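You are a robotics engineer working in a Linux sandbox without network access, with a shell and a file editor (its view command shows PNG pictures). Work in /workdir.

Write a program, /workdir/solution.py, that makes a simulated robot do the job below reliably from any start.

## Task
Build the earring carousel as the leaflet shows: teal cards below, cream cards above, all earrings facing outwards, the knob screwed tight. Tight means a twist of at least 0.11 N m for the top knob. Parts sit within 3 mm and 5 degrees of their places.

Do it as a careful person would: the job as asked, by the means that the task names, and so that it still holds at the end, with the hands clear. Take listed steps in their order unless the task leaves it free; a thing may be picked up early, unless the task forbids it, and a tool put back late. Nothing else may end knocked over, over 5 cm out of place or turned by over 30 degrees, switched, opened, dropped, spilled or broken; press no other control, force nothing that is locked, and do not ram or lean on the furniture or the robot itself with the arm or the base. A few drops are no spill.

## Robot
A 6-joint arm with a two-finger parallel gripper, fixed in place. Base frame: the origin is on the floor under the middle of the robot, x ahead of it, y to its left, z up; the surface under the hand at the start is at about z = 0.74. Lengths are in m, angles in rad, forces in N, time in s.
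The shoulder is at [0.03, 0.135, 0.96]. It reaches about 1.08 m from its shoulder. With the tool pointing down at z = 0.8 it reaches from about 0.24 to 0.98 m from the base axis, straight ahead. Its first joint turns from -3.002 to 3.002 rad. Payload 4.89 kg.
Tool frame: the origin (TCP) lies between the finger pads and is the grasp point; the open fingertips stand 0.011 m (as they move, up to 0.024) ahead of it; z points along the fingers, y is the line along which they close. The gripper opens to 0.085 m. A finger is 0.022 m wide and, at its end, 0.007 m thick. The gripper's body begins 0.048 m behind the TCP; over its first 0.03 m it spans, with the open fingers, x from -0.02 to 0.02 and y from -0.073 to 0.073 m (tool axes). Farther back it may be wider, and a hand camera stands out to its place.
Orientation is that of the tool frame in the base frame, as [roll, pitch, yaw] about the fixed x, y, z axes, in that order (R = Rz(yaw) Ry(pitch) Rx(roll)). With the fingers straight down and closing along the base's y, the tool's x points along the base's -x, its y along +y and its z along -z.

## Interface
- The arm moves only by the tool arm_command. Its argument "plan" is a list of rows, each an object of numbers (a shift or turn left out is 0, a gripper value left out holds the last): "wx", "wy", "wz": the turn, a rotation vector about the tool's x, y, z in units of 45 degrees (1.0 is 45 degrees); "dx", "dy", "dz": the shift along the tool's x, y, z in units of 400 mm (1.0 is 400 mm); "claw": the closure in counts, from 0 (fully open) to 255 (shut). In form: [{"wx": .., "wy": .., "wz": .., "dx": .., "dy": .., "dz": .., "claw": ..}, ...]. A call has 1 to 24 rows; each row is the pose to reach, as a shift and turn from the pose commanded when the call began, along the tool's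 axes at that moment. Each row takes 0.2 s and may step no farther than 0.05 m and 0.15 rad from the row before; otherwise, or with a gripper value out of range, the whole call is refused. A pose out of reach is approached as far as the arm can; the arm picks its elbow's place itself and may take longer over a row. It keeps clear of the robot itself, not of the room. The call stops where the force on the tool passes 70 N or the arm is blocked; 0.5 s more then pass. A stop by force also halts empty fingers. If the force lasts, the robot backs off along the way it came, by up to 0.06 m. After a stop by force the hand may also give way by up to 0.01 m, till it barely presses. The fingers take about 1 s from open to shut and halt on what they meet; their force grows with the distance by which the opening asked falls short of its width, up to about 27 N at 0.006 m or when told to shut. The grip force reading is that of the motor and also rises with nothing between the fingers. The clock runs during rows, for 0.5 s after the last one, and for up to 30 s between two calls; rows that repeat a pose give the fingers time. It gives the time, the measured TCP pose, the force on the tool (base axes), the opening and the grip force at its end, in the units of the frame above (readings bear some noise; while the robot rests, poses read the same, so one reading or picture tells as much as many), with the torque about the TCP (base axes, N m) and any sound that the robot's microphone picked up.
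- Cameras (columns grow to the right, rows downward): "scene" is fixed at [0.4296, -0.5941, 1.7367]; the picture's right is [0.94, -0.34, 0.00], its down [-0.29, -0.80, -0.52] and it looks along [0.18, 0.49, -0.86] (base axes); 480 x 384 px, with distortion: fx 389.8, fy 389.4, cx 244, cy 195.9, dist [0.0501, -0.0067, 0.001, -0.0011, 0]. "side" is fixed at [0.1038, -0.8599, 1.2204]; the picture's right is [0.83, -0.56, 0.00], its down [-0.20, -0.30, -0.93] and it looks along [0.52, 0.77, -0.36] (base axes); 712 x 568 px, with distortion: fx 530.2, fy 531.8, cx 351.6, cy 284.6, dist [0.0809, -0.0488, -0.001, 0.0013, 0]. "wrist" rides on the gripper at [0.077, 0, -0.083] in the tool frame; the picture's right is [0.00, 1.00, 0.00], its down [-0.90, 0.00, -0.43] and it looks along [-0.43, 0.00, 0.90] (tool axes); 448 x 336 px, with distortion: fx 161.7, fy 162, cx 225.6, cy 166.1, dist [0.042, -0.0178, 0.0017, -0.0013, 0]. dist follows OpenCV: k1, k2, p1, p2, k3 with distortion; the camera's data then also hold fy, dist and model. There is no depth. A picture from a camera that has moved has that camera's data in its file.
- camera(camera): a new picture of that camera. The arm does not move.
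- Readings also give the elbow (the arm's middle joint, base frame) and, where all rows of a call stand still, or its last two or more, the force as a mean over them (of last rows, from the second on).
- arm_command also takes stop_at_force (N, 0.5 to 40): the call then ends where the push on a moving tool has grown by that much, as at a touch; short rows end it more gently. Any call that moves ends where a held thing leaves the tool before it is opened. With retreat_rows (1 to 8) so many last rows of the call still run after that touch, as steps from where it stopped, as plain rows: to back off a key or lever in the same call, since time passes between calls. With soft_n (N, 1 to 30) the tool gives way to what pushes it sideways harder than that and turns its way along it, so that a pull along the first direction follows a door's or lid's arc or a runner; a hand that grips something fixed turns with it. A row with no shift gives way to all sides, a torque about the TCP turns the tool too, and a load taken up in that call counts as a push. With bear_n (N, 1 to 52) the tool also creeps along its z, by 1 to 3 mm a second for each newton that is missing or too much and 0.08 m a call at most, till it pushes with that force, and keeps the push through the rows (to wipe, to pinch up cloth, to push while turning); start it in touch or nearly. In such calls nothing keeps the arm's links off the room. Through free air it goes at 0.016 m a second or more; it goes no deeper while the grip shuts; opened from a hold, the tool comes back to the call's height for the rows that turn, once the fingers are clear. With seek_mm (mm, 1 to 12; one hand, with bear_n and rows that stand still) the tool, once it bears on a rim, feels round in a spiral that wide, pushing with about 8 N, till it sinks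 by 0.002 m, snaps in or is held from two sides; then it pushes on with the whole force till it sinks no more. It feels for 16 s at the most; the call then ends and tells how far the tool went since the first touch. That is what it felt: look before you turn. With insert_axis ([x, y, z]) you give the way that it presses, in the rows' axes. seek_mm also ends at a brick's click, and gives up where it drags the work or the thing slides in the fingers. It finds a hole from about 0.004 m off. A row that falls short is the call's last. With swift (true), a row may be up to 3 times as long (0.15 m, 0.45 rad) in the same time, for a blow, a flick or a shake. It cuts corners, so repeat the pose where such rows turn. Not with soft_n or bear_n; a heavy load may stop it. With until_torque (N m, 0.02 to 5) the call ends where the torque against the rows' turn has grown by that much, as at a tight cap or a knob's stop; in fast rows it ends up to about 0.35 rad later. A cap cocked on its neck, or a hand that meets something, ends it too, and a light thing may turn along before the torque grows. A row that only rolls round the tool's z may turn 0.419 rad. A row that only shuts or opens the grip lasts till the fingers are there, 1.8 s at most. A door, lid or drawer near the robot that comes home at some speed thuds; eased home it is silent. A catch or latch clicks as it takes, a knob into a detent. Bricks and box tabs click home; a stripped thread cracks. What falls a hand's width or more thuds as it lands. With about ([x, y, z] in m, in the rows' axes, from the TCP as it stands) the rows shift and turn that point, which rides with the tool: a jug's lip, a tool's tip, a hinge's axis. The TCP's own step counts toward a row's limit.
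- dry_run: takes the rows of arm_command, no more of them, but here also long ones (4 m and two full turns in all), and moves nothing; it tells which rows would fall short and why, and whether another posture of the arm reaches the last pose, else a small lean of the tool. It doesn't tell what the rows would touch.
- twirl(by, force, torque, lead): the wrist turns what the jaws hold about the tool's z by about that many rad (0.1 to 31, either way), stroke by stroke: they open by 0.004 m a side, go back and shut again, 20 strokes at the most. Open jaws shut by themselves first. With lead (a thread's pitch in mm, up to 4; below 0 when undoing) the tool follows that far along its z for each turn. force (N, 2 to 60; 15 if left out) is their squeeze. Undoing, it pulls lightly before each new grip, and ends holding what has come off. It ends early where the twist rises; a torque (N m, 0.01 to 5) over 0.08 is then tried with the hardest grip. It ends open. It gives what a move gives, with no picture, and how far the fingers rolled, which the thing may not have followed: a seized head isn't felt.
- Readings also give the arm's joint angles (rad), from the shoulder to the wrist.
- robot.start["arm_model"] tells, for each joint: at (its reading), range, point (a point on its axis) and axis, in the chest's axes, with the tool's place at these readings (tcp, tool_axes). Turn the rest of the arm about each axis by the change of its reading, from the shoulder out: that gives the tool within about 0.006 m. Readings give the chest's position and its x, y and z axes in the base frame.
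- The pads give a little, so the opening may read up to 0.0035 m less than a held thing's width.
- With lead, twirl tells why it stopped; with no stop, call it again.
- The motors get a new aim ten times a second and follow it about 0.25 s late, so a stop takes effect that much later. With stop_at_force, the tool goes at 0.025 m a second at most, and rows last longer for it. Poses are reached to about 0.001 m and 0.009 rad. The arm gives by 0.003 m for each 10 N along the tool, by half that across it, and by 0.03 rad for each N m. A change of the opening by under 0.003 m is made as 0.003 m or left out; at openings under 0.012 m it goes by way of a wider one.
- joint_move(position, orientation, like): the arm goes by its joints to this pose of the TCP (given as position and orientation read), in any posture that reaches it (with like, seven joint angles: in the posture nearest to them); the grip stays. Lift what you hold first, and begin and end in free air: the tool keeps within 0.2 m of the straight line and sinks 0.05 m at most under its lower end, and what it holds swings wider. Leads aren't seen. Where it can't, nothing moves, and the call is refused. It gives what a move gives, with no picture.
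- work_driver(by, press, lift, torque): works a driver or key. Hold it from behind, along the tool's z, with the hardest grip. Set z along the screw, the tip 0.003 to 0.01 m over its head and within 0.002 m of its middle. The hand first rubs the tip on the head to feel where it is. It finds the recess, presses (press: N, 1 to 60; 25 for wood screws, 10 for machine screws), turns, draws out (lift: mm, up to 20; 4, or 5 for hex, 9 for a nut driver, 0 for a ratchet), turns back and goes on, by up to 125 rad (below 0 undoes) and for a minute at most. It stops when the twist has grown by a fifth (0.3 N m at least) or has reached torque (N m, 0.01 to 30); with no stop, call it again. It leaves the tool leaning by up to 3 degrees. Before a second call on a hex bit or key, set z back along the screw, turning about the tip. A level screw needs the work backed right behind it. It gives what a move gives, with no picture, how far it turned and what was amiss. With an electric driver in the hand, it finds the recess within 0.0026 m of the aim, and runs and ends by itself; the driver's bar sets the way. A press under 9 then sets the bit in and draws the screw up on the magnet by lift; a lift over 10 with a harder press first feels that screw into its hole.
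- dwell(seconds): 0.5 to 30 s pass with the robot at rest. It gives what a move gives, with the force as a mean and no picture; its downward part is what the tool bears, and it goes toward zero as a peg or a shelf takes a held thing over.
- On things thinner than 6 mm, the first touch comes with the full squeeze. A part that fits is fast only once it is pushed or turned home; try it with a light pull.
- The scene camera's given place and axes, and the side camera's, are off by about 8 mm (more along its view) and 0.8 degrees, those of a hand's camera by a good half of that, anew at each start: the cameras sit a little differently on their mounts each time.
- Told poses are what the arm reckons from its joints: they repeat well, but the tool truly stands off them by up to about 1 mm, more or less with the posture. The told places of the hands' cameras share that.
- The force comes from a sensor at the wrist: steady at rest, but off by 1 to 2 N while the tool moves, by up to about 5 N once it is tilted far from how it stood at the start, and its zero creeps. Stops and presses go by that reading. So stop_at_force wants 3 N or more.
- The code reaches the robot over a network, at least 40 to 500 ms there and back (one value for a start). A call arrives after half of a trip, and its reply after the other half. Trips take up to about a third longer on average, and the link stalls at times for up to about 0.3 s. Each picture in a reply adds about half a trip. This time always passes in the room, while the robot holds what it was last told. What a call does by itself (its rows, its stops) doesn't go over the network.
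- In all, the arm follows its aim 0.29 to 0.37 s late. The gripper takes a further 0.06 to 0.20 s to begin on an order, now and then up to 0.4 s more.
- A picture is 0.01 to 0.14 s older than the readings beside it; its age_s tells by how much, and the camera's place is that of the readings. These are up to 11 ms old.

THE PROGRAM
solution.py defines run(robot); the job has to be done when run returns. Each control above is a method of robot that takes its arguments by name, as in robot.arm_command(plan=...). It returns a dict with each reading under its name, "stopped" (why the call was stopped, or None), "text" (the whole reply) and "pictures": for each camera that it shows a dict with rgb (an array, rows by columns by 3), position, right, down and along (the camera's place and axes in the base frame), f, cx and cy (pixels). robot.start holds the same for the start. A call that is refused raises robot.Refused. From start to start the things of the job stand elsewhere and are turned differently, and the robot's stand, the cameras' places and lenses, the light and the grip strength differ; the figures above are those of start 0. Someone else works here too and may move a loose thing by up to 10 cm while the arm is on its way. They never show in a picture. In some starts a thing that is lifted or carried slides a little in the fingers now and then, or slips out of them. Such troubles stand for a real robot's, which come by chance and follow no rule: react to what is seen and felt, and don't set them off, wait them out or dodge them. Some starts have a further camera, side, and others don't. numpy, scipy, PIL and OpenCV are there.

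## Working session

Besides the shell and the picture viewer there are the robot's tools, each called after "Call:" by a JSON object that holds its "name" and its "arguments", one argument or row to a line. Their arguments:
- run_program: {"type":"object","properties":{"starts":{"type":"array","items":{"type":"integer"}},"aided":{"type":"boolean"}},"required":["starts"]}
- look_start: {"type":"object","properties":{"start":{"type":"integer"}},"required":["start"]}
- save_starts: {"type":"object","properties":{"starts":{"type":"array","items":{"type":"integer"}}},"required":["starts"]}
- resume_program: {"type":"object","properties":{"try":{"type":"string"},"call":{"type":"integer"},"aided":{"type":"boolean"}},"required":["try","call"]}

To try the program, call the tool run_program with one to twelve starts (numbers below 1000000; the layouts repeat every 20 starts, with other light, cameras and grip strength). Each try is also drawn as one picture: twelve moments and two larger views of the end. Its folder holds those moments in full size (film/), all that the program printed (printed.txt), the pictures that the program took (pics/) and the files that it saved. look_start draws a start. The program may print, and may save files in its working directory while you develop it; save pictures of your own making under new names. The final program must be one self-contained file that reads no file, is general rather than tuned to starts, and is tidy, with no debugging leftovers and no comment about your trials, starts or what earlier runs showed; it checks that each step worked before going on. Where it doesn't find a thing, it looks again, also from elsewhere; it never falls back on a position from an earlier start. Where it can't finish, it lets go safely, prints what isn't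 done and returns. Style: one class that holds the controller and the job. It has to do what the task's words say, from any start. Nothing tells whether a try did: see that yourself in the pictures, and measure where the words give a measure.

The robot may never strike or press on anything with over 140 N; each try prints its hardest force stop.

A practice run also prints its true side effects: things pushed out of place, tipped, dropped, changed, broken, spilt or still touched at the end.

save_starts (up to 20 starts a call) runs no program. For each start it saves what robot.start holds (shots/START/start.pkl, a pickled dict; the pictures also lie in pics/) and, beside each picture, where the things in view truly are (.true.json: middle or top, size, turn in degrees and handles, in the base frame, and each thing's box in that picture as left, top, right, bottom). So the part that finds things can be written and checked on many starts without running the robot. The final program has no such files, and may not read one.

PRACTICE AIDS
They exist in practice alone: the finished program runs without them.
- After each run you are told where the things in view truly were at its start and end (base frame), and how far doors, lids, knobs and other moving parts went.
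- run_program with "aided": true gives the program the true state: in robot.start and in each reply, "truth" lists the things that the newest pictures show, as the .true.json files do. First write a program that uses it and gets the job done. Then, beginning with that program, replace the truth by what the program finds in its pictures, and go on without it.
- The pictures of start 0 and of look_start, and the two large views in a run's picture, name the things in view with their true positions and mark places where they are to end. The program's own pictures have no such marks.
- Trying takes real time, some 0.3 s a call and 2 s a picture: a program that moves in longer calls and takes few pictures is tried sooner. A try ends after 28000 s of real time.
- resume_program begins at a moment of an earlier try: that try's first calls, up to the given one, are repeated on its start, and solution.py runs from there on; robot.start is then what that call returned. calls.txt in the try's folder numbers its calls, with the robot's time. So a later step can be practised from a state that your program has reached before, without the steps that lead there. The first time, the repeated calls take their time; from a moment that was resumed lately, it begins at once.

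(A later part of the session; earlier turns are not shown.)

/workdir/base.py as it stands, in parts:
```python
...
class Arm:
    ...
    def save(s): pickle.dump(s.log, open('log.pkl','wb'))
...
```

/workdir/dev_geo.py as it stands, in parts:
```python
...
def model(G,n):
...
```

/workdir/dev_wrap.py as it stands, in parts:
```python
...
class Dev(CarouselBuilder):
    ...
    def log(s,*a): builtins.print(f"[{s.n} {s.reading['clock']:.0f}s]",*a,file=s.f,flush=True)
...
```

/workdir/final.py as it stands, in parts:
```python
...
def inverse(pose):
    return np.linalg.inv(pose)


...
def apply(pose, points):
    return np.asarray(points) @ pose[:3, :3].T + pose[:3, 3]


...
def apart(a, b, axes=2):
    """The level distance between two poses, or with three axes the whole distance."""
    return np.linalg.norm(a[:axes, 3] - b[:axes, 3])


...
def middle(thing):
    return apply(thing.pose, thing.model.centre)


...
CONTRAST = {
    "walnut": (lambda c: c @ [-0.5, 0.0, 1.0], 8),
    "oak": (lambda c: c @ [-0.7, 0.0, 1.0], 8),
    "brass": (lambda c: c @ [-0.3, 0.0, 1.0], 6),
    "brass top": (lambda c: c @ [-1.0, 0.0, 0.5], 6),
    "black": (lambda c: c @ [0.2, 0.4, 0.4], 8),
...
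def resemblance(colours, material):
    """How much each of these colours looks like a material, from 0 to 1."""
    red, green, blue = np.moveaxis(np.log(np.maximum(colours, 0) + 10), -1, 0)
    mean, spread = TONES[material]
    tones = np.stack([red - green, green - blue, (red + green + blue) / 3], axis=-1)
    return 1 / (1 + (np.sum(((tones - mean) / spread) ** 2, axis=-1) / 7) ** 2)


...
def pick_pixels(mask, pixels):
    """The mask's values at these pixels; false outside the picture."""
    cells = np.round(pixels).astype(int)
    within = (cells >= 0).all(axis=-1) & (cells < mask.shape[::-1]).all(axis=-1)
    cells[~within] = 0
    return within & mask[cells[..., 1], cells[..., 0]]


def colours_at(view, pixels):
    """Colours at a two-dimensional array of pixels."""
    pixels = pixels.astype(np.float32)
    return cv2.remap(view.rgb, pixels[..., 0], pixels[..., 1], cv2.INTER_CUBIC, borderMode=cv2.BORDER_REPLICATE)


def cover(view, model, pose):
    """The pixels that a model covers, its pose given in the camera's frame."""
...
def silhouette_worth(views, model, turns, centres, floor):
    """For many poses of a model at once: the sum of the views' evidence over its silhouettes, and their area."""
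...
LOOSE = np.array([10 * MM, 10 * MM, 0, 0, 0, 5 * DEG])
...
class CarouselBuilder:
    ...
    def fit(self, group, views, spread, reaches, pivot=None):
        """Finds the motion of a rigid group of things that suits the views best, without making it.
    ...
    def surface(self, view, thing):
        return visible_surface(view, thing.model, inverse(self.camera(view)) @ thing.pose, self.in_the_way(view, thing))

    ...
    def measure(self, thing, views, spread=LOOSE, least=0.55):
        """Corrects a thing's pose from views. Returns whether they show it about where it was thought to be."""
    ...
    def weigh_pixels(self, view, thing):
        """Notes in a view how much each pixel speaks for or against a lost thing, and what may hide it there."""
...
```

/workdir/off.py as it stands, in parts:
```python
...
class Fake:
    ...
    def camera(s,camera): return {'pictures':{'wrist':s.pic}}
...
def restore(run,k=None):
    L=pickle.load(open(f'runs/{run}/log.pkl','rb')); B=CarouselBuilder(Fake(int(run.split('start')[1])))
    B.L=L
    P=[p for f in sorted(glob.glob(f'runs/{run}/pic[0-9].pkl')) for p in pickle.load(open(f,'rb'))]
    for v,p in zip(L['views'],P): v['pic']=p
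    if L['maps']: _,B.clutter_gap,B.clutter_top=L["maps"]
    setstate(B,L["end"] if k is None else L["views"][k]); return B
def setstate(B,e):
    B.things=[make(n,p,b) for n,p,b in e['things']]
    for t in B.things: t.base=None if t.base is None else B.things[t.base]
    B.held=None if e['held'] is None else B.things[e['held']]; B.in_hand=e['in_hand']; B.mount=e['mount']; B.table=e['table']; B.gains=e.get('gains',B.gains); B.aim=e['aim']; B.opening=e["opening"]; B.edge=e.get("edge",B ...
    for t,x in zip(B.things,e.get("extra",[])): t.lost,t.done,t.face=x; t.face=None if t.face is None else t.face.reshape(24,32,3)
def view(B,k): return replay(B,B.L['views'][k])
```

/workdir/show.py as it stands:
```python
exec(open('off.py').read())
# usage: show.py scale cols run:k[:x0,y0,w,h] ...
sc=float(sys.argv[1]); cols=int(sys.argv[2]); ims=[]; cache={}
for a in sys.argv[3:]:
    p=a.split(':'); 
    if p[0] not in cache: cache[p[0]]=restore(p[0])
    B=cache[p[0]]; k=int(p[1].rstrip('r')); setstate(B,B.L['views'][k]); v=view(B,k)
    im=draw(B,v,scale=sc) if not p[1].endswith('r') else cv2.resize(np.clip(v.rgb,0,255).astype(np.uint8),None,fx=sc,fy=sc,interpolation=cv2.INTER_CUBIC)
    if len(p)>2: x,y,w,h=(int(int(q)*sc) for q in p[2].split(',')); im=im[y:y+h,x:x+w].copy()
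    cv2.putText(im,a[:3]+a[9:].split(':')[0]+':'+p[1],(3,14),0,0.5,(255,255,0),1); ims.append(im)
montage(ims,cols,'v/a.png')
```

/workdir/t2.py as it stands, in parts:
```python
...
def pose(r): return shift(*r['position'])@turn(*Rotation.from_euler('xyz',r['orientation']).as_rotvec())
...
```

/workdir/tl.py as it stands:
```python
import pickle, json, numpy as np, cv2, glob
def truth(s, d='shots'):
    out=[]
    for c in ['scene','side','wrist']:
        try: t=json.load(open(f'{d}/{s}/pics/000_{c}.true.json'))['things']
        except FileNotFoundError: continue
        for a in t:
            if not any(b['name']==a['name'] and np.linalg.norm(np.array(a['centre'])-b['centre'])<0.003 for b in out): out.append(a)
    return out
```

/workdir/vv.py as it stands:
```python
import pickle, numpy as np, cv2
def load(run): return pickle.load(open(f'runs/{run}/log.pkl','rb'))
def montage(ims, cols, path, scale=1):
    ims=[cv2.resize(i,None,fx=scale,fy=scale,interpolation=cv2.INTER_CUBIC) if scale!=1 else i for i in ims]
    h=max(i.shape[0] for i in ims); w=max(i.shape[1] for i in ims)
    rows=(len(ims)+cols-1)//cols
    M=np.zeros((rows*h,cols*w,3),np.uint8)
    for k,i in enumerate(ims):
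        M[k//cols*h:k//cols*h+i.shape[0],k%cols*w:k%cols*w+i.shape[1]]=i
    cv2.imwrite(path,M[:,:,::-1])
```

```bash
cd /workdir; cat off.py; cat dev_wrap.py; cat mkexp.py; ls runs | tail -15; python3 show.py 2 2 064_start151:127 064_start151:128 064_start151:129 064_start151:130
```

```text
import glob,pickle,time,sys
for f in sorted(glob.glob('src/*.py')): exec(compile(open(f).read() if f<'src/c' else '',f,'exec'))
exec(compile(''.join(open(f).read() for f in sorted(glob.glob('src/[c-y]_*.py'))),'cls','exec'))
from vv import montage
from tl import truth
np.set_printoptions(precision=2,suppress=True,linewidth=170)
class Fake:
    def __init__(s,start): s.start=pickle.load(open(f'shots/{start%20}/start.pkl','rb'))
    def camera(s,camera): return {'pictures':{'wrist':s.pic}}
def replay(B,e):
    B.robot.pic=e['pic']; B.tool=lambda:e['tool']; B.reading=dict(B.reading,width=e.get('width',0.085)); v=B.snap(); v.tag=e['tag']; v.e=e; return v
def draw(B,v,things=None,scale=3):
    im=cv2.resize(np.clip(v.rgb,0,255).astype(np.uint8),None,fx=scale,fy=scale,interpolation=cv2.INTER_CUBIC)
    for t in things or B.things:
        pose=inverse(B.camera(v))@t.pose
        for pts,n,mat in visible_edges(v,t.model,pose,B.in_the_way(v,t)):
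            px=project(v,apply(pose,pts)); miss,found=find_edges(v,px,n,mat,2)
            for p,m,f in zip(px,miss,found):
                cv2.circle(im,tuple(np.round((p+.5)*scale-.5).astype(int).tolist()),1,(0,255,0) if f and abs(m)<.9 else (255,0,0),-1)
    return im
TN={'foot':'carousel foot','ring':'bearing ring','spacer':'spacer tube','knob':'top knob','rack':'card rack','teal card':'earring card','cream card':'earring card','other card':'earring card'}
def err(name,pose,T):
    c=apply(pose,[0,0,SHAPES[name].height/2]); m=[t for t in T if t['name']==TN.get(name,name)]
    if not m: return None
    t=min(m,key=lambda t:np.linalg.norm(np.array(t['centre'])-c))
    e=np.r_[(c-t['centre'])*1e3, wrap(heading(pose)-t['yaw']*DEG,QUARTER)/DEG if ('tier' in name or 'card' in name or name=='rack') else 0]
    return e.round(1)
def new(name,pose=None): return SimpleNamespace(name=name,model=SHAPES[name],pose=np.eye(4) if pose is None else pose)
def restore(run,k=None):
    L=pickle.load(open(f'runs/{run}/log.pkl','rb')); B=CarouselBuilder(Fake(int(run.split('start')[1])))
    B.L=L
    P=[p for f in sorted(glob.glob(f'runs/{run}/pic[0-9].pkl')) for p in pickle.load(open(f,'rb'))]
    for v,p in zip(L['views'],P): v['pic']=p
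    if L['maps']: _,B.clutter_gap,B.clutter_top=L["maps"]
    setstate(B,L["end"] if k is None else L["views"][k]); return B
def setstate(B,e):
    B.things=[make(n,p,b) for n,p,b in e['things']]
    for t in B.things: t.base=None if t.base is None else B.things[t.base]
    B.held=None if e['held'] is None else B.things[e['held']]; B.in_hand=e['in_hand']; B.mount=e['mount']; B.table=e['table']; B.gains=e.get('gains',B.gains); B.aim=e['aim']; B.opening=e["opening"]; B.edge=e.get("edge",B.edge); B.edge_length=1.297
    for t,x in zip(B.things,e.get("extra",[])): t.lost,t.done,t.face=x; t.face=None if t.face is None else t.face.reshape(24,32,3)
def view(B,k): return replay(B,B.L['views'][k])


# ---- development wrapper
import pickle, time, traceback, builtins
TN={'foot':'carousel foot','ring':'bearing ring','spacer':'spacer tube','knob':'top knob','rack':'card rack','teal card':'earring card','cream card':'earring card','other card':'earring card'}
np.set_printoptions(precision=1,suppress=True,linewidth=200)
class Dev(CarouselBuilder):
    def __init__(s,robot):
        s.st=None; s.skip=0; s.rng=np.random.default_rng(int(abs(robot.start['position'][0])*1e4)+EXP.get('seed',0)); s.cut=None; s.dropped={}
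        if EXP.get('states'):
            s.st=st=min(EXP['states'],key=lambda e:np.linalg.norm(np.subtract(e['at'],robot.start['position'])))
            super().__init__(SimpleNamespace(start={**st['start'],**{k:v for k,v in robot.start.items() if k not in('pictures','arm_model','chest position')}}))
            s.things=[make(n,p,b) for n,p,b in st['things']]
            for k,t in enumerate(s.things):
                t.base=None if t.base is None else s.things[t.base]; t.face=np.full((24,32,3),np.nan)
                t.done=bool(t.base) and 'tier' in t.base.name
                if "extra" in st: t.lost,t.done,t.face=st["extra"][k]; t.face=None if t.face is None else t.face.reshape(24,32,3)
            s.held=None if st['held'] is None else s.things[st['held']]; s.in_hand=st['in_hand']; s.mount=st['mount']; s.table=st['table']
            if st['resume']: s.aim=st['aim']; s.opening=st['opening']
            s.maps=st['maps']; _,s.clutter_gap,s.clutter_top=s.maps; s.edge=st["edge"]; s.edge_length=1.297; s.skip=st['skip']
            v=pinhole(st['start']['pictures']['wrist']); v.usable=v.valid; s.last_view=v
        else: super().__init__(robot)
        s.views=[]; s.f=open('log.txt','w'); s.truth=robot.start.get('truth',[]); s.calls=[]; s.states=[]
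        class P:
            Refused=robot.Refused; start=robot.start
            def __getattr__(p,n):
                def call(**k):
                    if s.n>EXP.get('limit',700): raise SystemExit('call limit')
                    if n=='arm_command' and s.cut is not None:
                        cut,s.cut=s.cut,None; plan=k['plan']; j=int(cut*len(plan)); plan=(plan+plan[-1:]*2)[:min(j+3,24)]
                        plan=[dict(r,claw=round(255*(1-(s.held.model.width+0.012)/0.085))) if i>=j else r for i,r in enumerate(plan)]
                        s.log('   INJECT',s.held.name,'row',j,'of',len(k['plan'])); robot.arm_command(plan=plan); s.n+=1
                        r=dict(robot.arm_command(plan=[dict(claw=255)]*3)); r['stopped']='stopped in row 0: the held thing left the tool'
                    else: r=getattr(robot,n)(**k)
                    s.truth=r.get('truth',s.truth)
                    if n=='camera': s.pic={a:b for a,b in r['pictures'][k['camera']].items()}
                    else:
                        s.calls.append((n,{a:b for a,b in k.items() if a!='plan'},{a:b for a,b in r.items() if a not in('text','pictures','arm_model')}))
                        if n=='arm_command' and 'out of reach' in r['text']: s.log('   SHORT',r['text'].split('out of reach')[1][:160],r['joint angles'])
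                        if n=='arm_command' and (r['stopped'] or r.get('sound')): s.log('   STOP',list(k.values())[1:],str(r['stopped'])[11:52],r['position'],r['ft_force'],r['width'],r.get('sound',''))
                        if n not in('arm_command','twirl','dry_run'): s.log('  ',n,{a:b for a,b in k.items() if a!='plan'},{a:(b[:60] if a=='stopped' and b and n=='arm_command' else b) for a,b in r.items() if a not in('text','pictures','arm_model','truth','chest axes','chest position','elbow','joint angles','clock','orientation',"joints allow a turn about the tool's z of")})
                    s.n+=1
                    if n=='twirl': s.log('   TEXT',r['stopped'],r['fingers rolled'],r.get('sound',''),[(a['name'][:5],a['centre'],a['yaw'],a.get('tilt')) for a in s.truth if a['name'] in('top knob','small tier','large tier','carousel foot')])
                    if n not in('camera','dry_run') and 'truth' in r: s.watch(r)
                    return r
                return call
        s.n=0; s.was=None; s.robot=P()
    def log(s,*a): builtins.print(f"[{s.n} {s.reading['clock']:.0f}s]",*a,file=s.f,flush=True)
    def err(s,t,pose=None):
        pose=t.pose if pose is None else pose
        c=apply(pose,[0,0,t.model.height/2]); m=[a for a in s.truth if a['name']==TN.get(t.name,t.name)]
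        if not m: return ''
        a=min(m,key=lambda a:np.linalg.norm(np.array(a['centre'])-c))
        return f"err {(c-a['centre'])*1e3} yaw {wrap(heading(pose)-a['yaw']*DEG,QUARTER)/DEG if 'tier' in t.name or 'card' in t.name else 0:.1f} tilt {a.get('tilt')}"
    def watch(s,r):
        T=shift(*r['position'])@turn(*Rotation.from_euler('xyz',r['orientation']).as_rotvec())
        if not hasattr(s,'seen'): s.seen=[]
        for a in s.truth:
            c=np.array(a['centre']); m=[b for b in s.seen if b['name']==a['name']]; b=min(m,key=lambda b:np.linalg.norm(c-b['centre'])) if m else None
            d=np.linalg.norm(c-b['centre']) if b else 9
            if d>0.03: s.seen.append(dict(a)); continue
            turned=abs(wrap((a['yaw']-b['yaw'])*DEG))/DEG if a.get('tilt',0)<30 else 0
            if d>0.0028 or abs(a.get('tilt',0)-b.get('tilt',0))>5 or turned>2.5:
                if np.linalg.norm(c-T[:3,3])>0.075 and not any(not t.base and np.linalg.norm(middle(t)-c)<0.05 and 'card' in t.name for t in s.things): s.log('   MOVED',a['name'],b['centre'],b['yaw'],b.get('tilt'),'->',a['centre'],a['yaw'],a.get('tilt'),'tool',r['position'])
                b.update(a)
        if s.held:
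            t=s.held; m=[a for a in s.truth if a['name']==TN.get(t.name,t.name)]
            if m:
                c=apply(T@s.in_hand,[0,0,t.model.height/2]); a=min(m,key=lambda a:np.linalg.norm(np.array(a['centre'])-c))
                d=np.r_[apply(inverse(T),a['centre'])*1e3,a.get('tilt',0)]
                if s.was is None: s.was=d; s.t0=r['clock']
                elif np.abs(d-s.was)[:3].max()>1.6 or abs(d-s.was)[3]>2.5:
                    s.log('   SLIDE',t.name,'world',T[:3,:3]@(d-s.was)[:3],'tilt',s.was[3],'->',d[3],'at',a['centre'],'after',round(r['clock']-s.t0,1),'w',r['width']); s.was=d
        else: s.was=None
    def state(s): return dict(things=[(t.name,t.pose,next((k for k,o in enumerate(s.things) if o is t.base),None)) for t in s.things],held=next((k for k,o in enumerate(s.things) if o is s.held),None),in_hand=s.in_hand,mount=s.mount,table=s.table,gains=s.gains,extra=[(t.lost,t.done,None) for t in s.things],step=getattr(s,'step',0),edge=s.edge,aim=s.aim,opening=s.opening,n=s.n)
    def snap(s):
        v=super().snap(); v.k=len(s.views); L=[t.name for t in s.things if t.lost]; L and L!=getattr(s,'L0',0) and s.log('  LOST',L,'v',v.k); s.L0=L; s.views.append(dict(pic=s.pic,tool=v.tool,width=s.reading['width'],truth=s.truth,tag=traceback.extract_stack()[-2].name,**s.state())); return v
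    def fit(s,group,views,spread,reaches,pivot=None):
        r=super().fit(group,views,spread,reaches,pivot); s.lastfit=r; s.pivot=group[0].pose if pivot is None else pivot; return r
    def fitstr(s): return f"{s.lastfit[1]:.0f}/{s.lastfit[2]:.0f} move {step_between(s.pivot,s.lastfit[0]@s.pivot)*[1e3,1e3,1e3,57.3,57.3,57.3]}"
    def measure(s,thing,views,*a,**k):
        r=super().measure(thing,views,*a,**k); s.log('  measure',thing.name,'v',[v.k for v in views],r,s.fitstr(),s.err(thing)); return r
    def check_hold(s,view):
        h=s.in_hand; b=s.fit([s.held],[view],np.zeros(6),(2,))[1]; r=super().check_hold(view); s.log('  hold','CHANGED' if not np.allclose(h,s.in_hand) else 'kept',b,s.held.name,'v',view.k,s.fitstr(),s.err(s.held)); return r
    def rise(s,*a,**k):
        if s.held and s.was is None: s.watch(s.reading)
        return super().rise(*a,**k)
    def check_seated(s,thing):
        r=super().check_seated(thing); s.log('  seated',thing.name,s.fitstr(),s.err(thing)); return r
    def spot(s,thing,views):
        r=super().spot(thing,views); s.log('  spot',thing.name,round(r[0],2),s.err(thing,r[1])); return r
    def calibrate(s,views):
        r=super().calibrate(views); s.log('  calib',round(r,2),step_between(CAMERA_MOUNT,s.mount)*1e3,round(s.table,4)); return r
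    def survey(s):
        super().survey(); s.log('found',[t.name[0] for t in s.things if 'card' in t.name]); s.log('edge',s.edge[:2,3]*1e3,heading(s.edge)/DEG,s.edge_length); s.maps=(np.zeros(MAP_SIZE,bool),s.clutter_gap.astype(np.float32),s.clutter_top.astype(np.float32))
        for t in s.things[:8]: s.log('   ',t.name,s.err(t))
    def pick(s,thing,grip):
        P=thing.pose@grip; s.log('PICK',thing.name,'tilt',round(np.degrees(np.arcsin(-P[2,0]))),'gyaw',round(np.degrees(heading(grip@DOWN)),1),'roll',round(s.links(P).roll,1),'span',round(s.links(P).span,2),'gaps',s.gaps(P,thing.model.width+SPARE,s.obstacles(thing))*1e3)
        r=super().pick(thing,grip); s.log('  picked w',s.reading['width'],s.err(thing,s.tool()@s.in_hand)); return r
    def enter(s,carrier,seat,*a,**k):
        goal=carrier.pose@seat; P=s.holding_at(goal); s.log('  ENTER roll',round(s.links(P).roll,1),'gaps',s.gaps(P,s.opening_for(s.held,True),s.obstacles(s.held))*1e3,'held',s.err(s.held,s.tool()@s.in_hand))
        r=super().enter(carrier,seat,*a,**k); s.log('  entered',step_between(carrier.pose@seat,r)[:2]*1e3,'h',round(s.held_height(r)*1e3,1),'F',s.reading['ft_force']); return r
    def feel_for_hole(s):
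        z=s.tool()[2,3]; r=super().feel_for_hole(); s.log('  FEEL',r,round((s.tool()[2,3]-z)*1e3,1),s.reading['stopped'],s.reading['ft_force'],[a['centre'] for a in s.truth if a['name'] in('top knob','carousel foot')]); return r
    def persist(s,name,step):
        s.step=getattr(s,'step',-1)+1
        if s.step<s.skip or s.step>=s.skip+EXP.get('steps',99) or s.step not in EXP.get('only',range(99)): return True
        s.log('STEP',s.step,name)
        def logged():
            try: step()
            except RuntimeError: raise
            except Exception: s.log('BUG',traceback.format_exc()); raise
        r=super().persist(name,logged)
        if not r and EXP.get('go on') and s.step:
            for t in s.things:
                if t.lost or 'card' in t.name and not t.base: t.lost=False; t.done=True
            return True
        return r
    def hover_over(s,carrier,seat,height):
        p=EXP.get('drops',{}).get('card' if 'card' in s.held.name else s.held.name,0)
        if not s.dropped.get(s.step) and s.rng.random()<p: s.cut=s.rng.uniform(*EXP.get('when',(0,1)))
        s.dropped[s.step]=True
        return super().hover_over(carrier,seat,height)
    def pstr(s,t): return f"at {(middle(t)-[0,0,s.table])*1e3} lean {leaning(t.pose)/DEG:.0f} x_up {t.pose[2,0]:.2f} top {np.arctan2(*t.pose[1::-1,2])/DEG:.0f} base {t.base and t.base.name} {s.err(t)}"
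    def search(s,thing,views):
        t=time.process_time(); r=super().search(thing,views); s.log('  search',thing.name,[v.k for v in views],round(r,2),s.pstr(thing),'cpu',round(time.process_time()-t,1)); return r
    def locate(s,thing):
        super().locate(thing); s.log('  LOCATED',thing.name,s.pstr(thing))
    def face(s,card,view):
        s.lastface=super().face(card,view); return s.lastface
    def read_card(s,card):
        r=super().read_card(card); s.log('  read',r,'pattern',round(pattern(s.lastface),2),'lettering',round(float(lettering(s.lastface)),2)); return r
    def drag(s,card,poses,holds):
        r=super().drag(card,poses,holds); s.log('  DRAG',r,len(poses),s.pstr(card)); return r
    def poke(s,card):
        b=s.pstr(card); r=super().poke(card); s.log('  POKE',r,r and (round(heading(s.poked[-1])/DEG),(s.poked[-1][:3,3]-[0,0,s.table])*1e3),'from',b[:60]); return r
    def rehearse(s,path):
        try: super().rehearse(path)
        except RuntimeError: s.log('  REHEARSE',path[-1][:3,3]*1e3,path[-1][:3,2],s.calls[-1][2].get('would fall short')); pickle.dump(path,open('path%d.pkl'%s.n,'wb')); raise
    def let_go(s,pose,base):
        s.log('  let go at',round(s.held_height(pose)*1e3,1),'F',s.reading['ft_force']); super().let_go(pose,base)
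def run(robot):
    B=Dev(robot); t=time.time()
    globals()['print']=lambda *a:(B.log('PRINT',*a),builtins.print(*a))
    try: exec(EXP.get('code','B.build()'),{**globals(),'B':B})
    except BaseException: B.log(traceback.format_exc()); builtins.print(traceback.format_exc()[-300:])
    B.log('real',round(time.time()-t),'cpu',round(time.process_time()),'pics',len(B.views))
    P=[v.pop('pic') for v in B.views]
    for k in range(0,len(P),60): pickle.dump(P[k:k+60],open('pic%d.pkl'%(k//60),'wb'))
    pickle.dump(dict(views=B.views,calls=B.calls,maps=getattr(B,'maps',None),end=B.state()),open('log.pkl','wb'))
# usage: mk.sh "dict(drops={'card':1},steps=2)" run:view:skip[:s]   (":s" = from scratch, not resumed)
import sys,pickle,zlib,base64,numpy as np
exp=eval(sys.argv[1]) if len(sys.argv)>1 else {}
states=[]
for a in sys.argv[2:]:
    p=a.split(':'); L=pickle.load(open(f'runs/{p[0]}/log.pkl','rb')); V=L['views']
    n=int(p[0].split('start')[1])
    st0=pickle.load(open(f'shots/{n if n<20 else n%20}/start.pkl','rb'))
    scratch=len(p)>3
    k=int(p[1]) if p[1] else next(k for k,v in enumerate(V) if v['tag'] in('pick','grasp'))
    e={a:b for a,b in V[k].items() if a not in('pic','truth')}
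    e['start']={'pictures':{'wrist':st0['pictures']['wrist']},'arm_model':st0['arm_model'],'chest position':st0['chest position']}
    e['maps']=tuple(m if m.dtype==bool else m.astype(np.float16).astype(np.float32) for m in L['maps']); e['resume']=not scratch
    e['at']=st0['position'] if scratch else e['tool'][:3,3]; e['skip']=int(p[2]) if p[2] else e['step']
    print(a,'view',k,'call',e['n'],'skip',e['skip']); states.append(e)
exp['states']=states
open('solution.py','w').write(open('final.py').read()+'\nimport pickle,zlib,base64\nEXP=pickle.loads(zlib.decompress(base64.b64decode(%r)))\n'%base64.b64encode(zlib.compress(pickle.dumps(exp)))+open('dev_wrap.py').read())
061_start145
062_start146
063_start145
064_start150
064_start151
064_start152
064_start153
064_start154
064_start155
064_start156
064_start157
064_start158
064_start159
064_start160
064_start161
```

View /workdir/v/a.png

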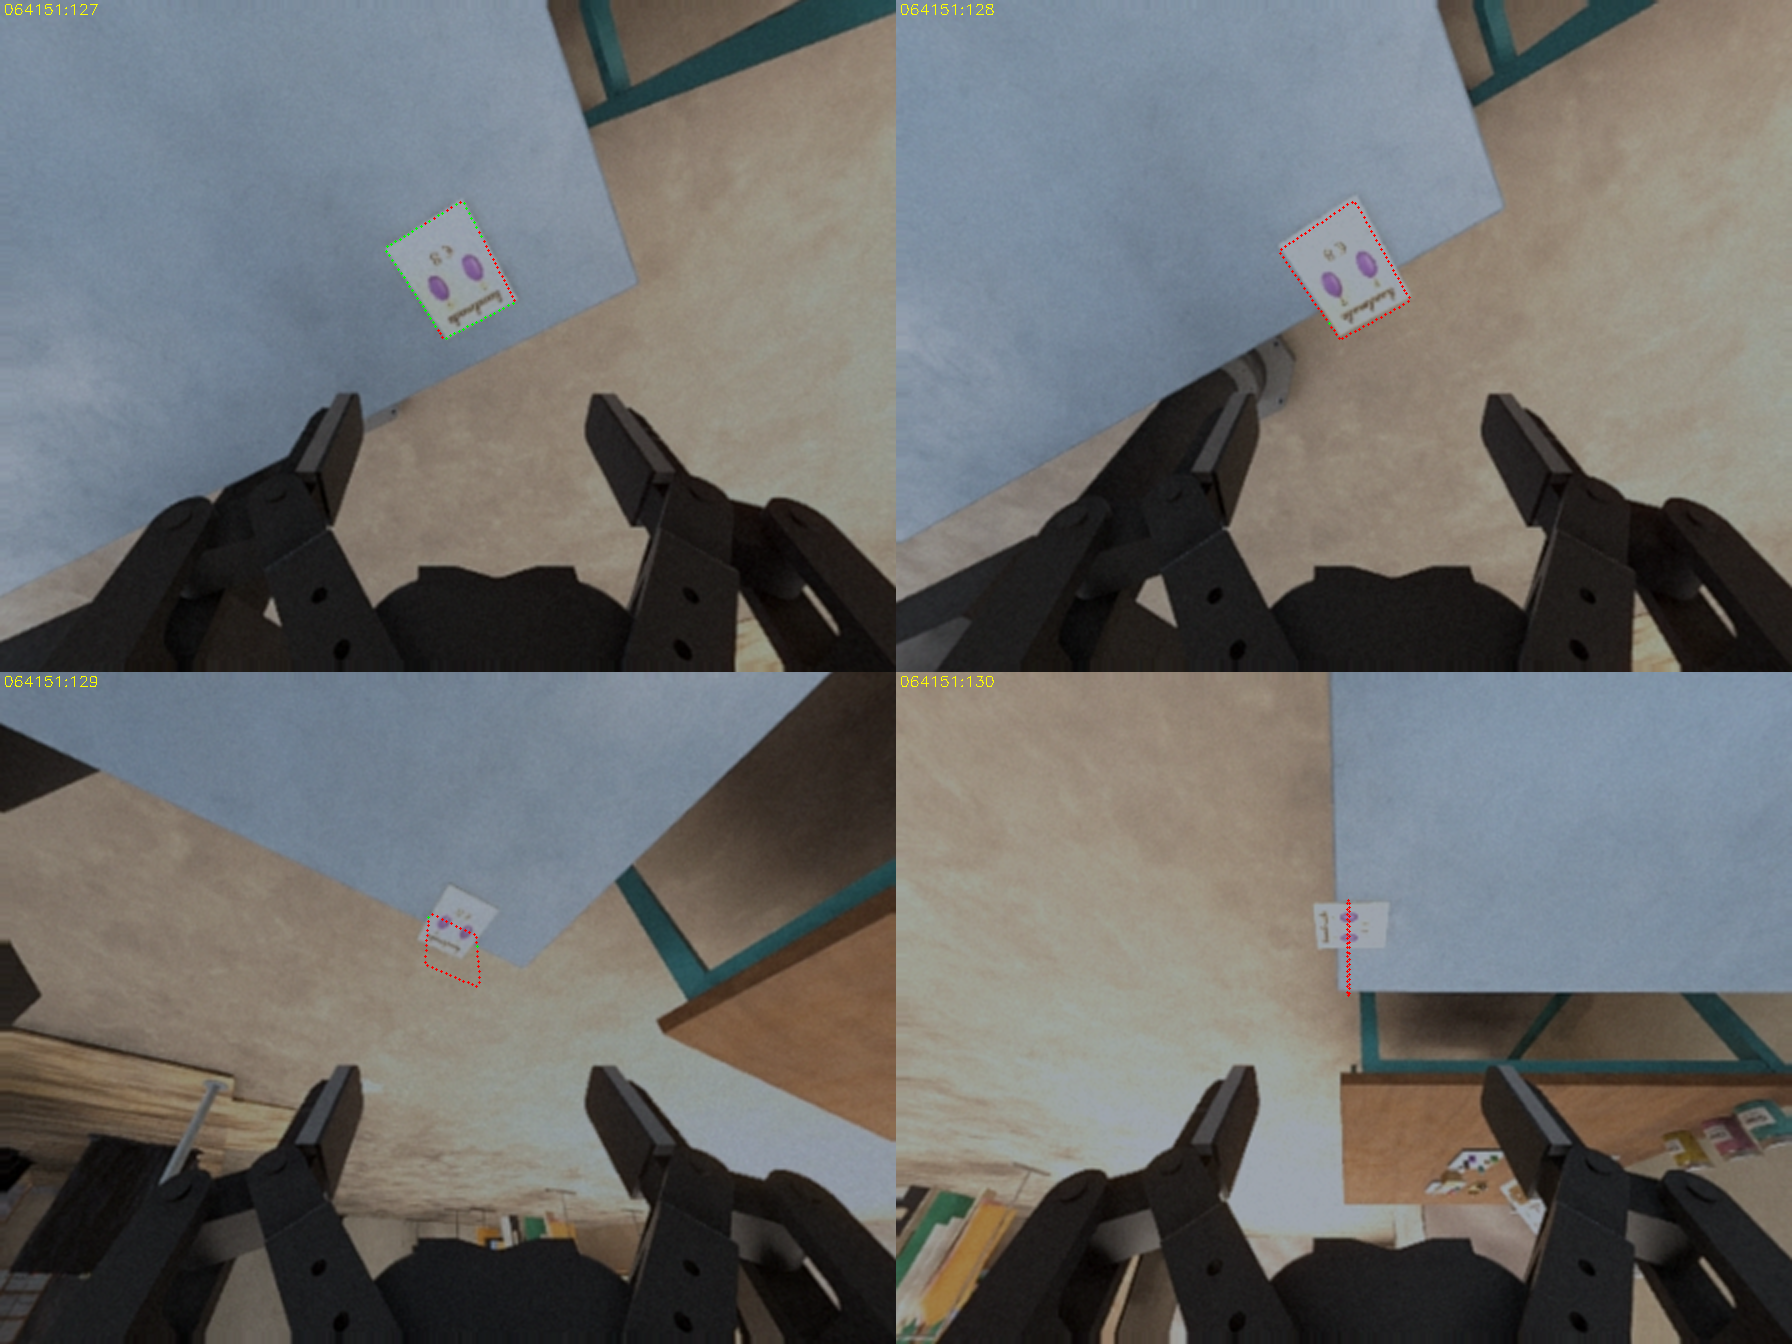

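```bash
cd /workdir; grep -n "" runs/064_start151/log.txt | sed -n '/\[65[0-9] /,/\[68[0-9] /p' | cut -c1-220 | head -30; cat > t55.py <<'E'
from off import *
B=restore('064_start151',128); v=view(B,128)
c=[t for t in B.things if 'cream' in t.name and not t.base][0]
print(c.lost, B.fit([c],[v],LOOSE,(6,3,2,2))[1:])
for name,px in dict(card=(225,110),card2=(235,150),table=(150,100),floor=(280,170)).items():
    col=v.rgb[px[1]-1:px[1]+2,px[0]-1:px[0]+2].reshape(-1,3).mean(0); print(name,col,resemblance(col,'cream'),CONTRAST['cream'][0](col))
E
python3 t55.py
```

```text
361:[653 1501s]   DRAG True 17 at [ 282.8 -601.9    1. ] lean 90 x_up 1.00 top 180 base None err [-1.2  0.1 -1.1] yaw 7.1 tilt 90
362:[656 1504s]   measure cream card v [127] True 79/79 move [ 0.  -0.  -0.3  1.6 -0.   0. ] err [-0.9 -0.8 -1.1] yaw 8.7 tilt 90
363:[658 1507s]    STOP [3] row 8: the force on the tool changed by a [0.297, -0.602, 0.7683] [-0.6, -0.1, 2.5] 0.0 
364:[662 1517s]   DRAG True 14 at [ 231.4 -602.8    1. ] lean 90 x_up 1.00 top -179 base None err [-3.6  1.2 -1.1] yaw 8.7 tilt 90
365:[665 1520s]   measure cream card v [128] False 49/79 move [ 0.  -2.1 -2.3 -0.6  0.  -0. ] err [-3.6  1.2 -1.1] yaw 8.7 tilt 90
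366:[668 1525s]   LOST ['cream card'] v 129
367:[668 1525s]   search cream card [129] 0.0 at [ 231.4 -602.8   34. ] lean 0 x_up 0.00 top 0 base None err [-3.6  1.2 31.9] yaw -1.0 tilt 90 cpu 0.8
368:[671 1530s]   search cream card [129, 130] 0.0 at [ 231.4 -602.8   34. ] lean 0 x_up 0.00 top 0 base None err [-3.6  1.2 31.9] yaw -1.0 tilt 90 cpu 1.3
369:[674 1538s]   search cream card [129, 130, 131] 0.0 at [ 703.3 -137.    82.1] lean 41 x_up 0.65 top 30 base None err [ 21.3 -61.   39.9] yaw 38.1 tilt 0 cpu 1.8
370:[678 1550s]   search cream card [129, 130, 131, 132] 0.0 at [ 703.3 -137.    82.1] lean 41 x_up 0.65 top 30 base None err [ 21.3 -61.   39.9] yaw 38.1 tilt 0 cpu 2.4
371:[708 1597s]   search cream card [129, 130, 131, 132, 133, 134, 135, 136, 137, 138, 139, 140, 141, 142] 0.0 at [ 231.4 -602.8   34. ] lean 0 x_up 0.00 top 0 base None err [-3.6  1.2 31.9] yaw -1.0 tilt 90 cpu 6.5
372:[712 1617s]   search cream card [129, 130, 131, 132, 133, 134, 135, 136, 137, 138, 139, 140, 141, 142, 143] 0.0 at [ 231.4 -602.8   34. ] lean 0 x_up 0.00 top 0 base None err [-3.6  1.2 31.9] yaw -1.0 tilt 90 cpu 7.5
373:[715 1630s]   search cream card [129, 130, 131, 132, 133, 134, 135, 136, 137, 138, 139, 140, 141, 142, 143, 144] 0.0 at [ 231.4 -602.8   34. ] lean 0 x_up 0.00 top 0 base None err [-3.6  1.2 31.9] yaw -1.0 tilt 90 cp
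374:[718 1643s]   search cream card [129, 130, 131, 132, 133, 134, 135, 136, 137, 138, 139, 140, 141, 142, 143, 144, 145] 0.0 at [ 231.4 -602.8   34. ] lean 0 x_up 0.00 top 0 base None err [-3.6  1.2 31.9] yaw -1.0 tilt 
375:[745 1691s]   search cream card [129, 130, 131, 132, 133, 134, 135, 136, 137, 138, 139, 140, 141, 142, 143, 144, 145, 146, 147, 148, 149, 150, 151, 152, 153, 154] 0.0 at [ 231.4 -602.8   34. ] lean 0 x_up 0.00 top 0 
376:[748 1711s]   search cream card [129, 130, 131, 132, 133, 134, 135, 136, 137, 138, 139, 140, 141, 142, 143, 144, 145, 146, 147, 148, 149, 150, 151, 152, 153, 154, 155] 0.0 at [ 231.4 -602.8   34. ] lean 0 x_up 0.00 t
377:[751 1729s]   search cream card [129, 130, 131, 132, 133, 134, 135, 136, 137, 138, 139, 140, 141, 142, 143, 144, 145, 146, 147, 148, 149, 150, 151, 152, 153, 154, 155, 156] 0.0 at [ 231.4 -602.8   34. ] lean 0 x_up 0
378:[754 1750s]   search cream card [129, 130, 131, 132, 133, 134, 135, 136, 137, 138, 139, 140, 141, 142, 143, 144, 145, 146, 147, 148, 149, 150, 151, 152, 153, 154, 155, 156, 157] 0.0 at [ 231.4 -602.8   34. ] lean 0 x
379:[754 1750s] PRINT Setback at cream card 3: the cream card is nowhere to be seen.
380:[759 1770s]   search cream card [158] 0.0 at [ 231.4 -602.8   34. ] lean 0 x_up 0.00 top 0 base None err [-3.6  1.2 31.9] yaw -1.0 tilt 90 cpu 0.7
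381:[762 1775s]   search cream card [158, 159] 0.0 at [ 231.4 -602.8   34. ] lean 0 x_up 0.00 top 0 base None err [-3.6  1.2 31.9] yaw -1.0 tilt 90 cpu 1.2
382:[765 1782s]   search cream card [158, 159, 160] 0.0 at [ 704.7 -134.6   82.7] lean 8 x_up -0.14 top -138 base None err [ 22.7 -58.6  40.6] yaw 26.5 tilt 0 cpu 1.6
383:[768 1791s]   search cream card [158, 159, 160, 161] 0.0 at [ 704.7 -134.6   82.7] lean 8 x_up -0.14 top -138 base None err [ 22.7 -58.6  40.6] yaw 26.5 tilt 0 cpu 2.1
384:[798 1837s]   search cream card [158, 159, 160, 161, 162, 163, 164, 165, 166, 167, 168, 169, 170, 171] 0.0 at [ 231.4 -602.8   34. ] lean 0 x_up 0.00 top 0 base None err [-3.6  1.2 31.9] yaw -1.0 tilt 90 cpu 6.1
385:[801 1852s]   search cream card [158, 159, 160, 161, 162, 163, 164, 165, 166, 167, 168, 169, 170, 171, 172] 0.0 at [ 231.4 -602.8   34. ] lean 0 x_up 0.00 top 0 base None err [-3.6  1.2 31.9] yaw -1.0 tilt 90 cpu 6.3
386:[804 1864s]   search cream card [158, 159, 160, 161, 162, 163, 164, 165, 166, 167, 168, 169, 170, 171, 172, 173] 0.0 at [ 231.4 -602.8   34. ] lean 0 x_up 0.00 top 0 base None err [-3.6  1.2 31.9] yaw -1.0 tilt 90 cp
387:[807 1878s]   search cream card [158, 159, 160, 161, 162, 163, 164, 165, 166, 167, 168, 169, 170, 171, 172, 173, 174] 0.0 at [ 231.4 -602.8   34. ] lean 0 x_up 0.00 top 0 base None err [-3.6  1.2 31.9] yaw -1.0 tilt 
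388:[834 1925s]   search cream card [158, 159, 160, 161, 162, 163, 164, 165, 166, 167, 168, 169, 170, 171, 172, 173, 174, 175, 176, 177, 178, 179, 180, 181, 182, 183] 0.0 at [ 231.4 -602.8   34. ] lean 0 x_up 0.00 top 0 
389:[838 1950s]   search cream card [158, 159, 160, 161, 162, 163, 164, 165, 166, 167, 168, 169, 170, 171, 172, 173, 174, 175, 176, 177, 178, 179, 180, 181, 182, 183, 184] 0.0 at [ 231.4 -602.8   34. ] lean 0 x_up 0.00 t
390:[841 1968s]   search cream card [158, 159, 160, 161, 162, 163, 164, 165, 166, 167, 168, 169, 170, 171, 172, 173, 174, 175, 176, 177, 178, 179, 180, 181, 182, 183, 184, 185] 0.0 at [ 231.4 -602.8   34. ] lean 0 x_up 0
False (np.int64(49), 79)
card [157.69 165.3  173.49] 0.36811550024151063 -48.186040048311455
card2 [138.65 134.99 128.87] 0.9338451694631774 -55.30545825908412
table [116.8  131.42 147.53] 0.13251909404343495 -25.362839303347677
floor [146.03 133.24 118.04] 0.9993369265914126 -65.24955849378001
```

```bash
cd /workdir; cat > t55.py <<'E'
from off import *
B=restore('064_start151',128); v=view(B,128)
c=[t for t in B.things if 'cream' in t.name and not t.base][0]
B.measure(c,[v],least=0.3); good=c.pose.copy(); c.lost=True
V=[view(B,k) for k in (128,129,130)]; ims=[]
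for v in V:
    B.weigh_pixels(v,c)
    turns, centres = Rotation.from_matrix(good[None, :3, :3]), apply(good, [c.model.centre])
    print(np.ravel(silhouette_worth([v], c.model, turns, centres, B.table))*1e6, B.fit([c],[v],LOOSE,(6,3,2,2))[1:])
    e=v.evidence; im=np.dstack([np.clip(-e,0,1),np.clip(e,0,1),v.table*0.5])*255
    ims+= [cv2.resize(np.clip(v.rgb,0,255).astype(np.uint8),None,fx=1.5,fy=1.5),cv2.resize(im.astype(np.uint8),None,fx=1.5,fy=1.5)]
import PIL.Image
PIL.Image.fromarray(np.vstack([np.hstack(ims[k:k+2]) for k in (0,2,4)])).save('v/a.png')
E
python3 t55.py
```

```text
[-660.14 3463.13] (np.int64(49), 79)
[-1166.98  2938.31] (np.int64(26), 46)
[-1222.71  2913.91] (np.int64(29), 46)
```

View /workdir/v/a.png

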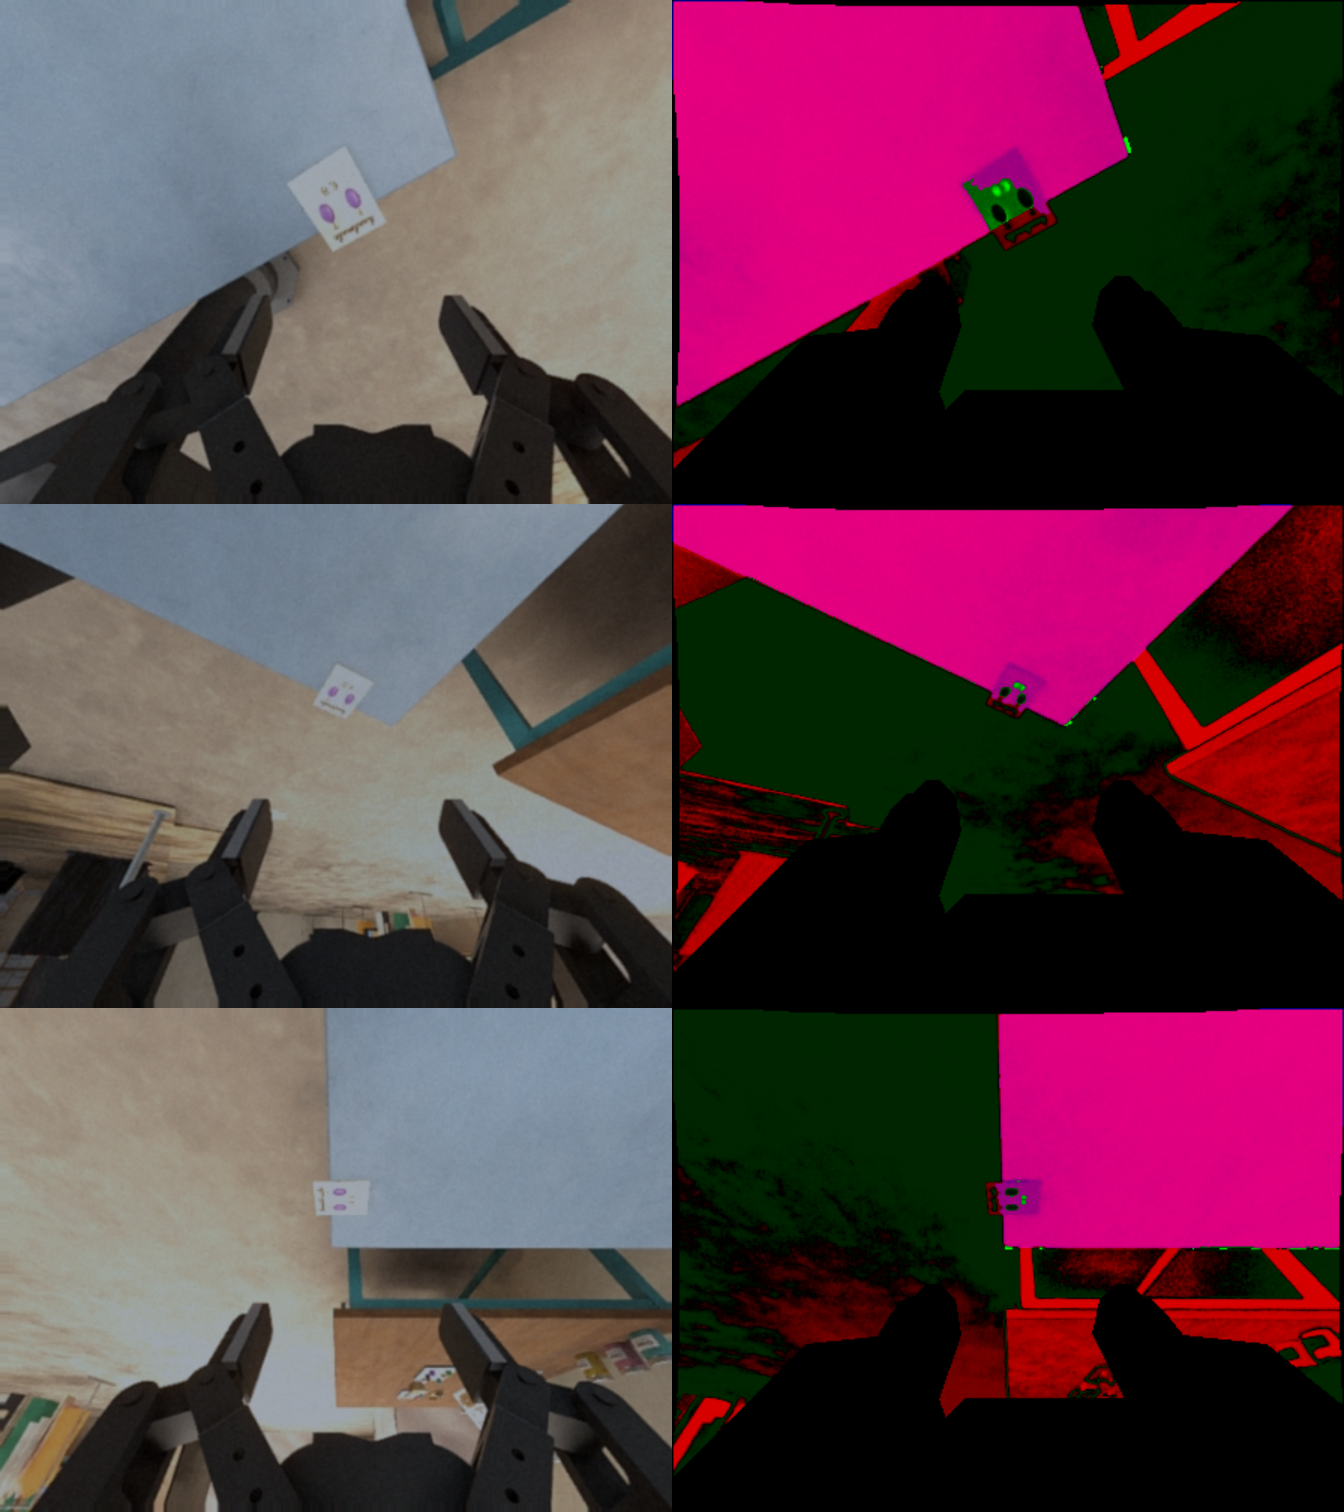

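```bash
cd /workdir; cat > t56.py <<'E'
from off import *
import os
from multiprocessing import Pool
def work(run):
    out=[]
    try:
        L=pickle.load(open(f'runs/{run}/log.pkl','rb'))
        ks=[k for k,e in enumerate(L['views']) if e['tag']=='look_at' and any(n=='cream card' and b is None and abs(p[2,0])>0.99 and p[2,3]<e['table']+0.006 and not x[0] and apart(p,e['tool'],3)<0.25 for (n,p,b),x in zip(e['things'],e.get('extra',[])))]
        if not ks: return out
        B=restore(run)
        for k in ks[::max(1,len(ks)//3)]:
            setstate(B,L['views'][k]); 
            c=[t for t in B.things if t.name=='cream card' and not t.base and not t.lost and t is not B.held and abs(t.pose[2,0])>0.99]
            if not c: continue
            c=c[0]; v=view(B,k)
            m,a,b=B.fit([c],[v],LOOSE,(6,3,2,2))
            if a<0.5*b+3: continue
            c.pose=m@c.pose
            px=B.surface(v,c)
            if len(px)<30: continue
            col=np.median(colours_at(v,px[None])[0],axis=0)
            mask=cover(v,c.model,inverse(B.camera(v))@c.pose); ring=ndimage.binary_dilation(mask,iterations=12)&~ndimage.binary_dilation(mask,iterations=5)&v.table
            tab=np.median(v.rgb[ring],axis=0) if ring.any() else np.zeros(3)
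            d=np.log(col+12)-np.log(tab+12)
            out.append(f"{run} {k} up {c.pose[2,0]:.0f} at {middle(c)[:2]} col {col.round()} tab {tab.round()} dRB {d@[1,0,-1]:.2f} dL {d.mean():.2f} res {resemblance(col,'cream'):.2f} astable {pick_pixels(v.table,px).mean():.2f}")
    except Exception as ex: out.append(f'{run} {ex!r}')
    return out
runs=sorted(r for r in os.listdir('runs') if r>='030' and os.path.exists(f'runs/{r}/log.pkl'))
with Pool(4) as p:
    for o in p.imap(work,runs):
        for l in o: print(l)
E
nproc; time python3 t56.py 2>&1 | cut -c1-170 > x1.txt; wc -l x1.txt; sort -t' ' -k1,1 x1.txt | awk '{k=$1} k!=p {print} {p=k}' | head -60; grep 064_start151 x1.txt
```

```text
2
70 x1.txt
046_start21 21 up -1 at [ 0.4  -0.57] col [187. 178. 151.] tab [115. 129. 145.] dRB 0.41 dL 0.26 res 0.93 astable 0.00
046_start28 28 up -1 at [ 0.77 -0.43] col [217. 203. 171.] tab [118. 134. 150.] dRB 0.45 dL 0.36 res 0.89 astable 0.00
046_start39 19 up -1 at [ 0.48 -0.58] col [197. 184. 157.] tab [115. 131. 149.] dRB 0.45 dL 0.29 res 0.93 astable 0.00
049_start39 17 up -1 at [ 0.44 -0.69] col [200. 187. 158.] tab [119. 133. 149.] dRB 0.43 dL 0.28 res 0.92 astable 0.00
050_start30 21 up -1 at [0.36 0.34] col [165. 171. 167.] tab [116. 132. 151.] dRB 0.23 dL 0.22 res 0.57 astable 0.00
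050_start47 16 up -1 at [0.68 0.12] col [199. 192. 171.] tab [123. 142. 165.] dRB 0.42 dL 0.25 res 0.90 astable 0.00
051_start121 73 up -1 at [ 0.4  -0.52] col [198. 187. 160.] tab [120. 133. 148.] dRB 0.40 dL 0.29 res 0.92 astable 0.00
057_start144 83 up -1 at [0.52 0.02] col [200. 199. 179.] tab [133. 150. 169.] dRB 0.32 dL 0.23 res 0.78 astable 0.00
057_start145 75 up -1 at [ 0.48 -0.11] col [195. 192. 168.] tab [119. 134. 153.] dRB 0.38 dL 0.29 res 0.82 astable 0.00
057_start147 86 up -1 at [ 0.6  -0.06] col [199. 183. 156.] tab [109. 126. 145.] dRB 0.48 dL 0.32 res 0.95 astable 0.00
059_start145 2 up -1 at [ 0.51 -0.02] col [200. 195. 180.] tab [120. 138. 166.] dRB 0.39 dL 0.29 res 0.85 astable 0.00
060_start146 2 up -1 at [ 0.52 -0.07] col [168. 155. 132.] tab [ 90. 103. 117.] dRB 0.46 dL 0.35 res 0.98 astable 0.00
062_start146 4 up 1 at [ 0.29 -0.59] col [180. 182. 170.] tab [121. 135. 152.] dRB 0.26 dL 0.25 res 0.73 astable 0.00
063_start145 4 up 1 at [ 0.48 -0.13] col [196. 191. 179.] tab [118. 136. 165.] dRB 0.40 dL 0.29 res 0.85 astable 0.00
064_start151 124 up 1 at [ 0.34 -0.52] col [150. 158. 159.] tab [111. 125. 140.] dRB 0.17 dL 0.20 res 0.46 astable 0.08
064_start153 135 up 1 at [ 0.39 -0.41] col [240. 227. 196.] tab [142. 159. 178.] dRB 0.41 dL 0.31 res 0.84 astable 0.00
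064_start154 106 up 1 at [ 0.33 -0.57] col [194. 196. 180.] tab [130. 145. 161.] dRB 0.27 dL 0.25 res 0.71 astable 0.00
064_start156 117 up -1 at [ 0.38 -0.42] col [226. 214. 183.] tab [134. 151. 169.] dRB 0.42 dL 0.30 res 0.85 astable 0.00
064_start159 81 up -1 at [ 0.45 -0.57] col [177. 178. 164.] tab [121. 135. 152.] dRB 0.28 dL 0.23 res 0.79 astable 0.00
064_start151 124 up 1 at [ 0.34 -0.52] col [150. 158. 159.] tab [111. 125. 140.] dRB 0.17 dL 0.20 res 0.46 astable 0.08
064_start151 128 up 1 at [ 0.23 -0.6 ] col [157. 165. 172.] tab [132. 146. 162.] dRB 0.11 dL 0.11 res 0.39 astable 0.29
real	0m6.821s
user	0m9.039s
sys	0m1.878s
```

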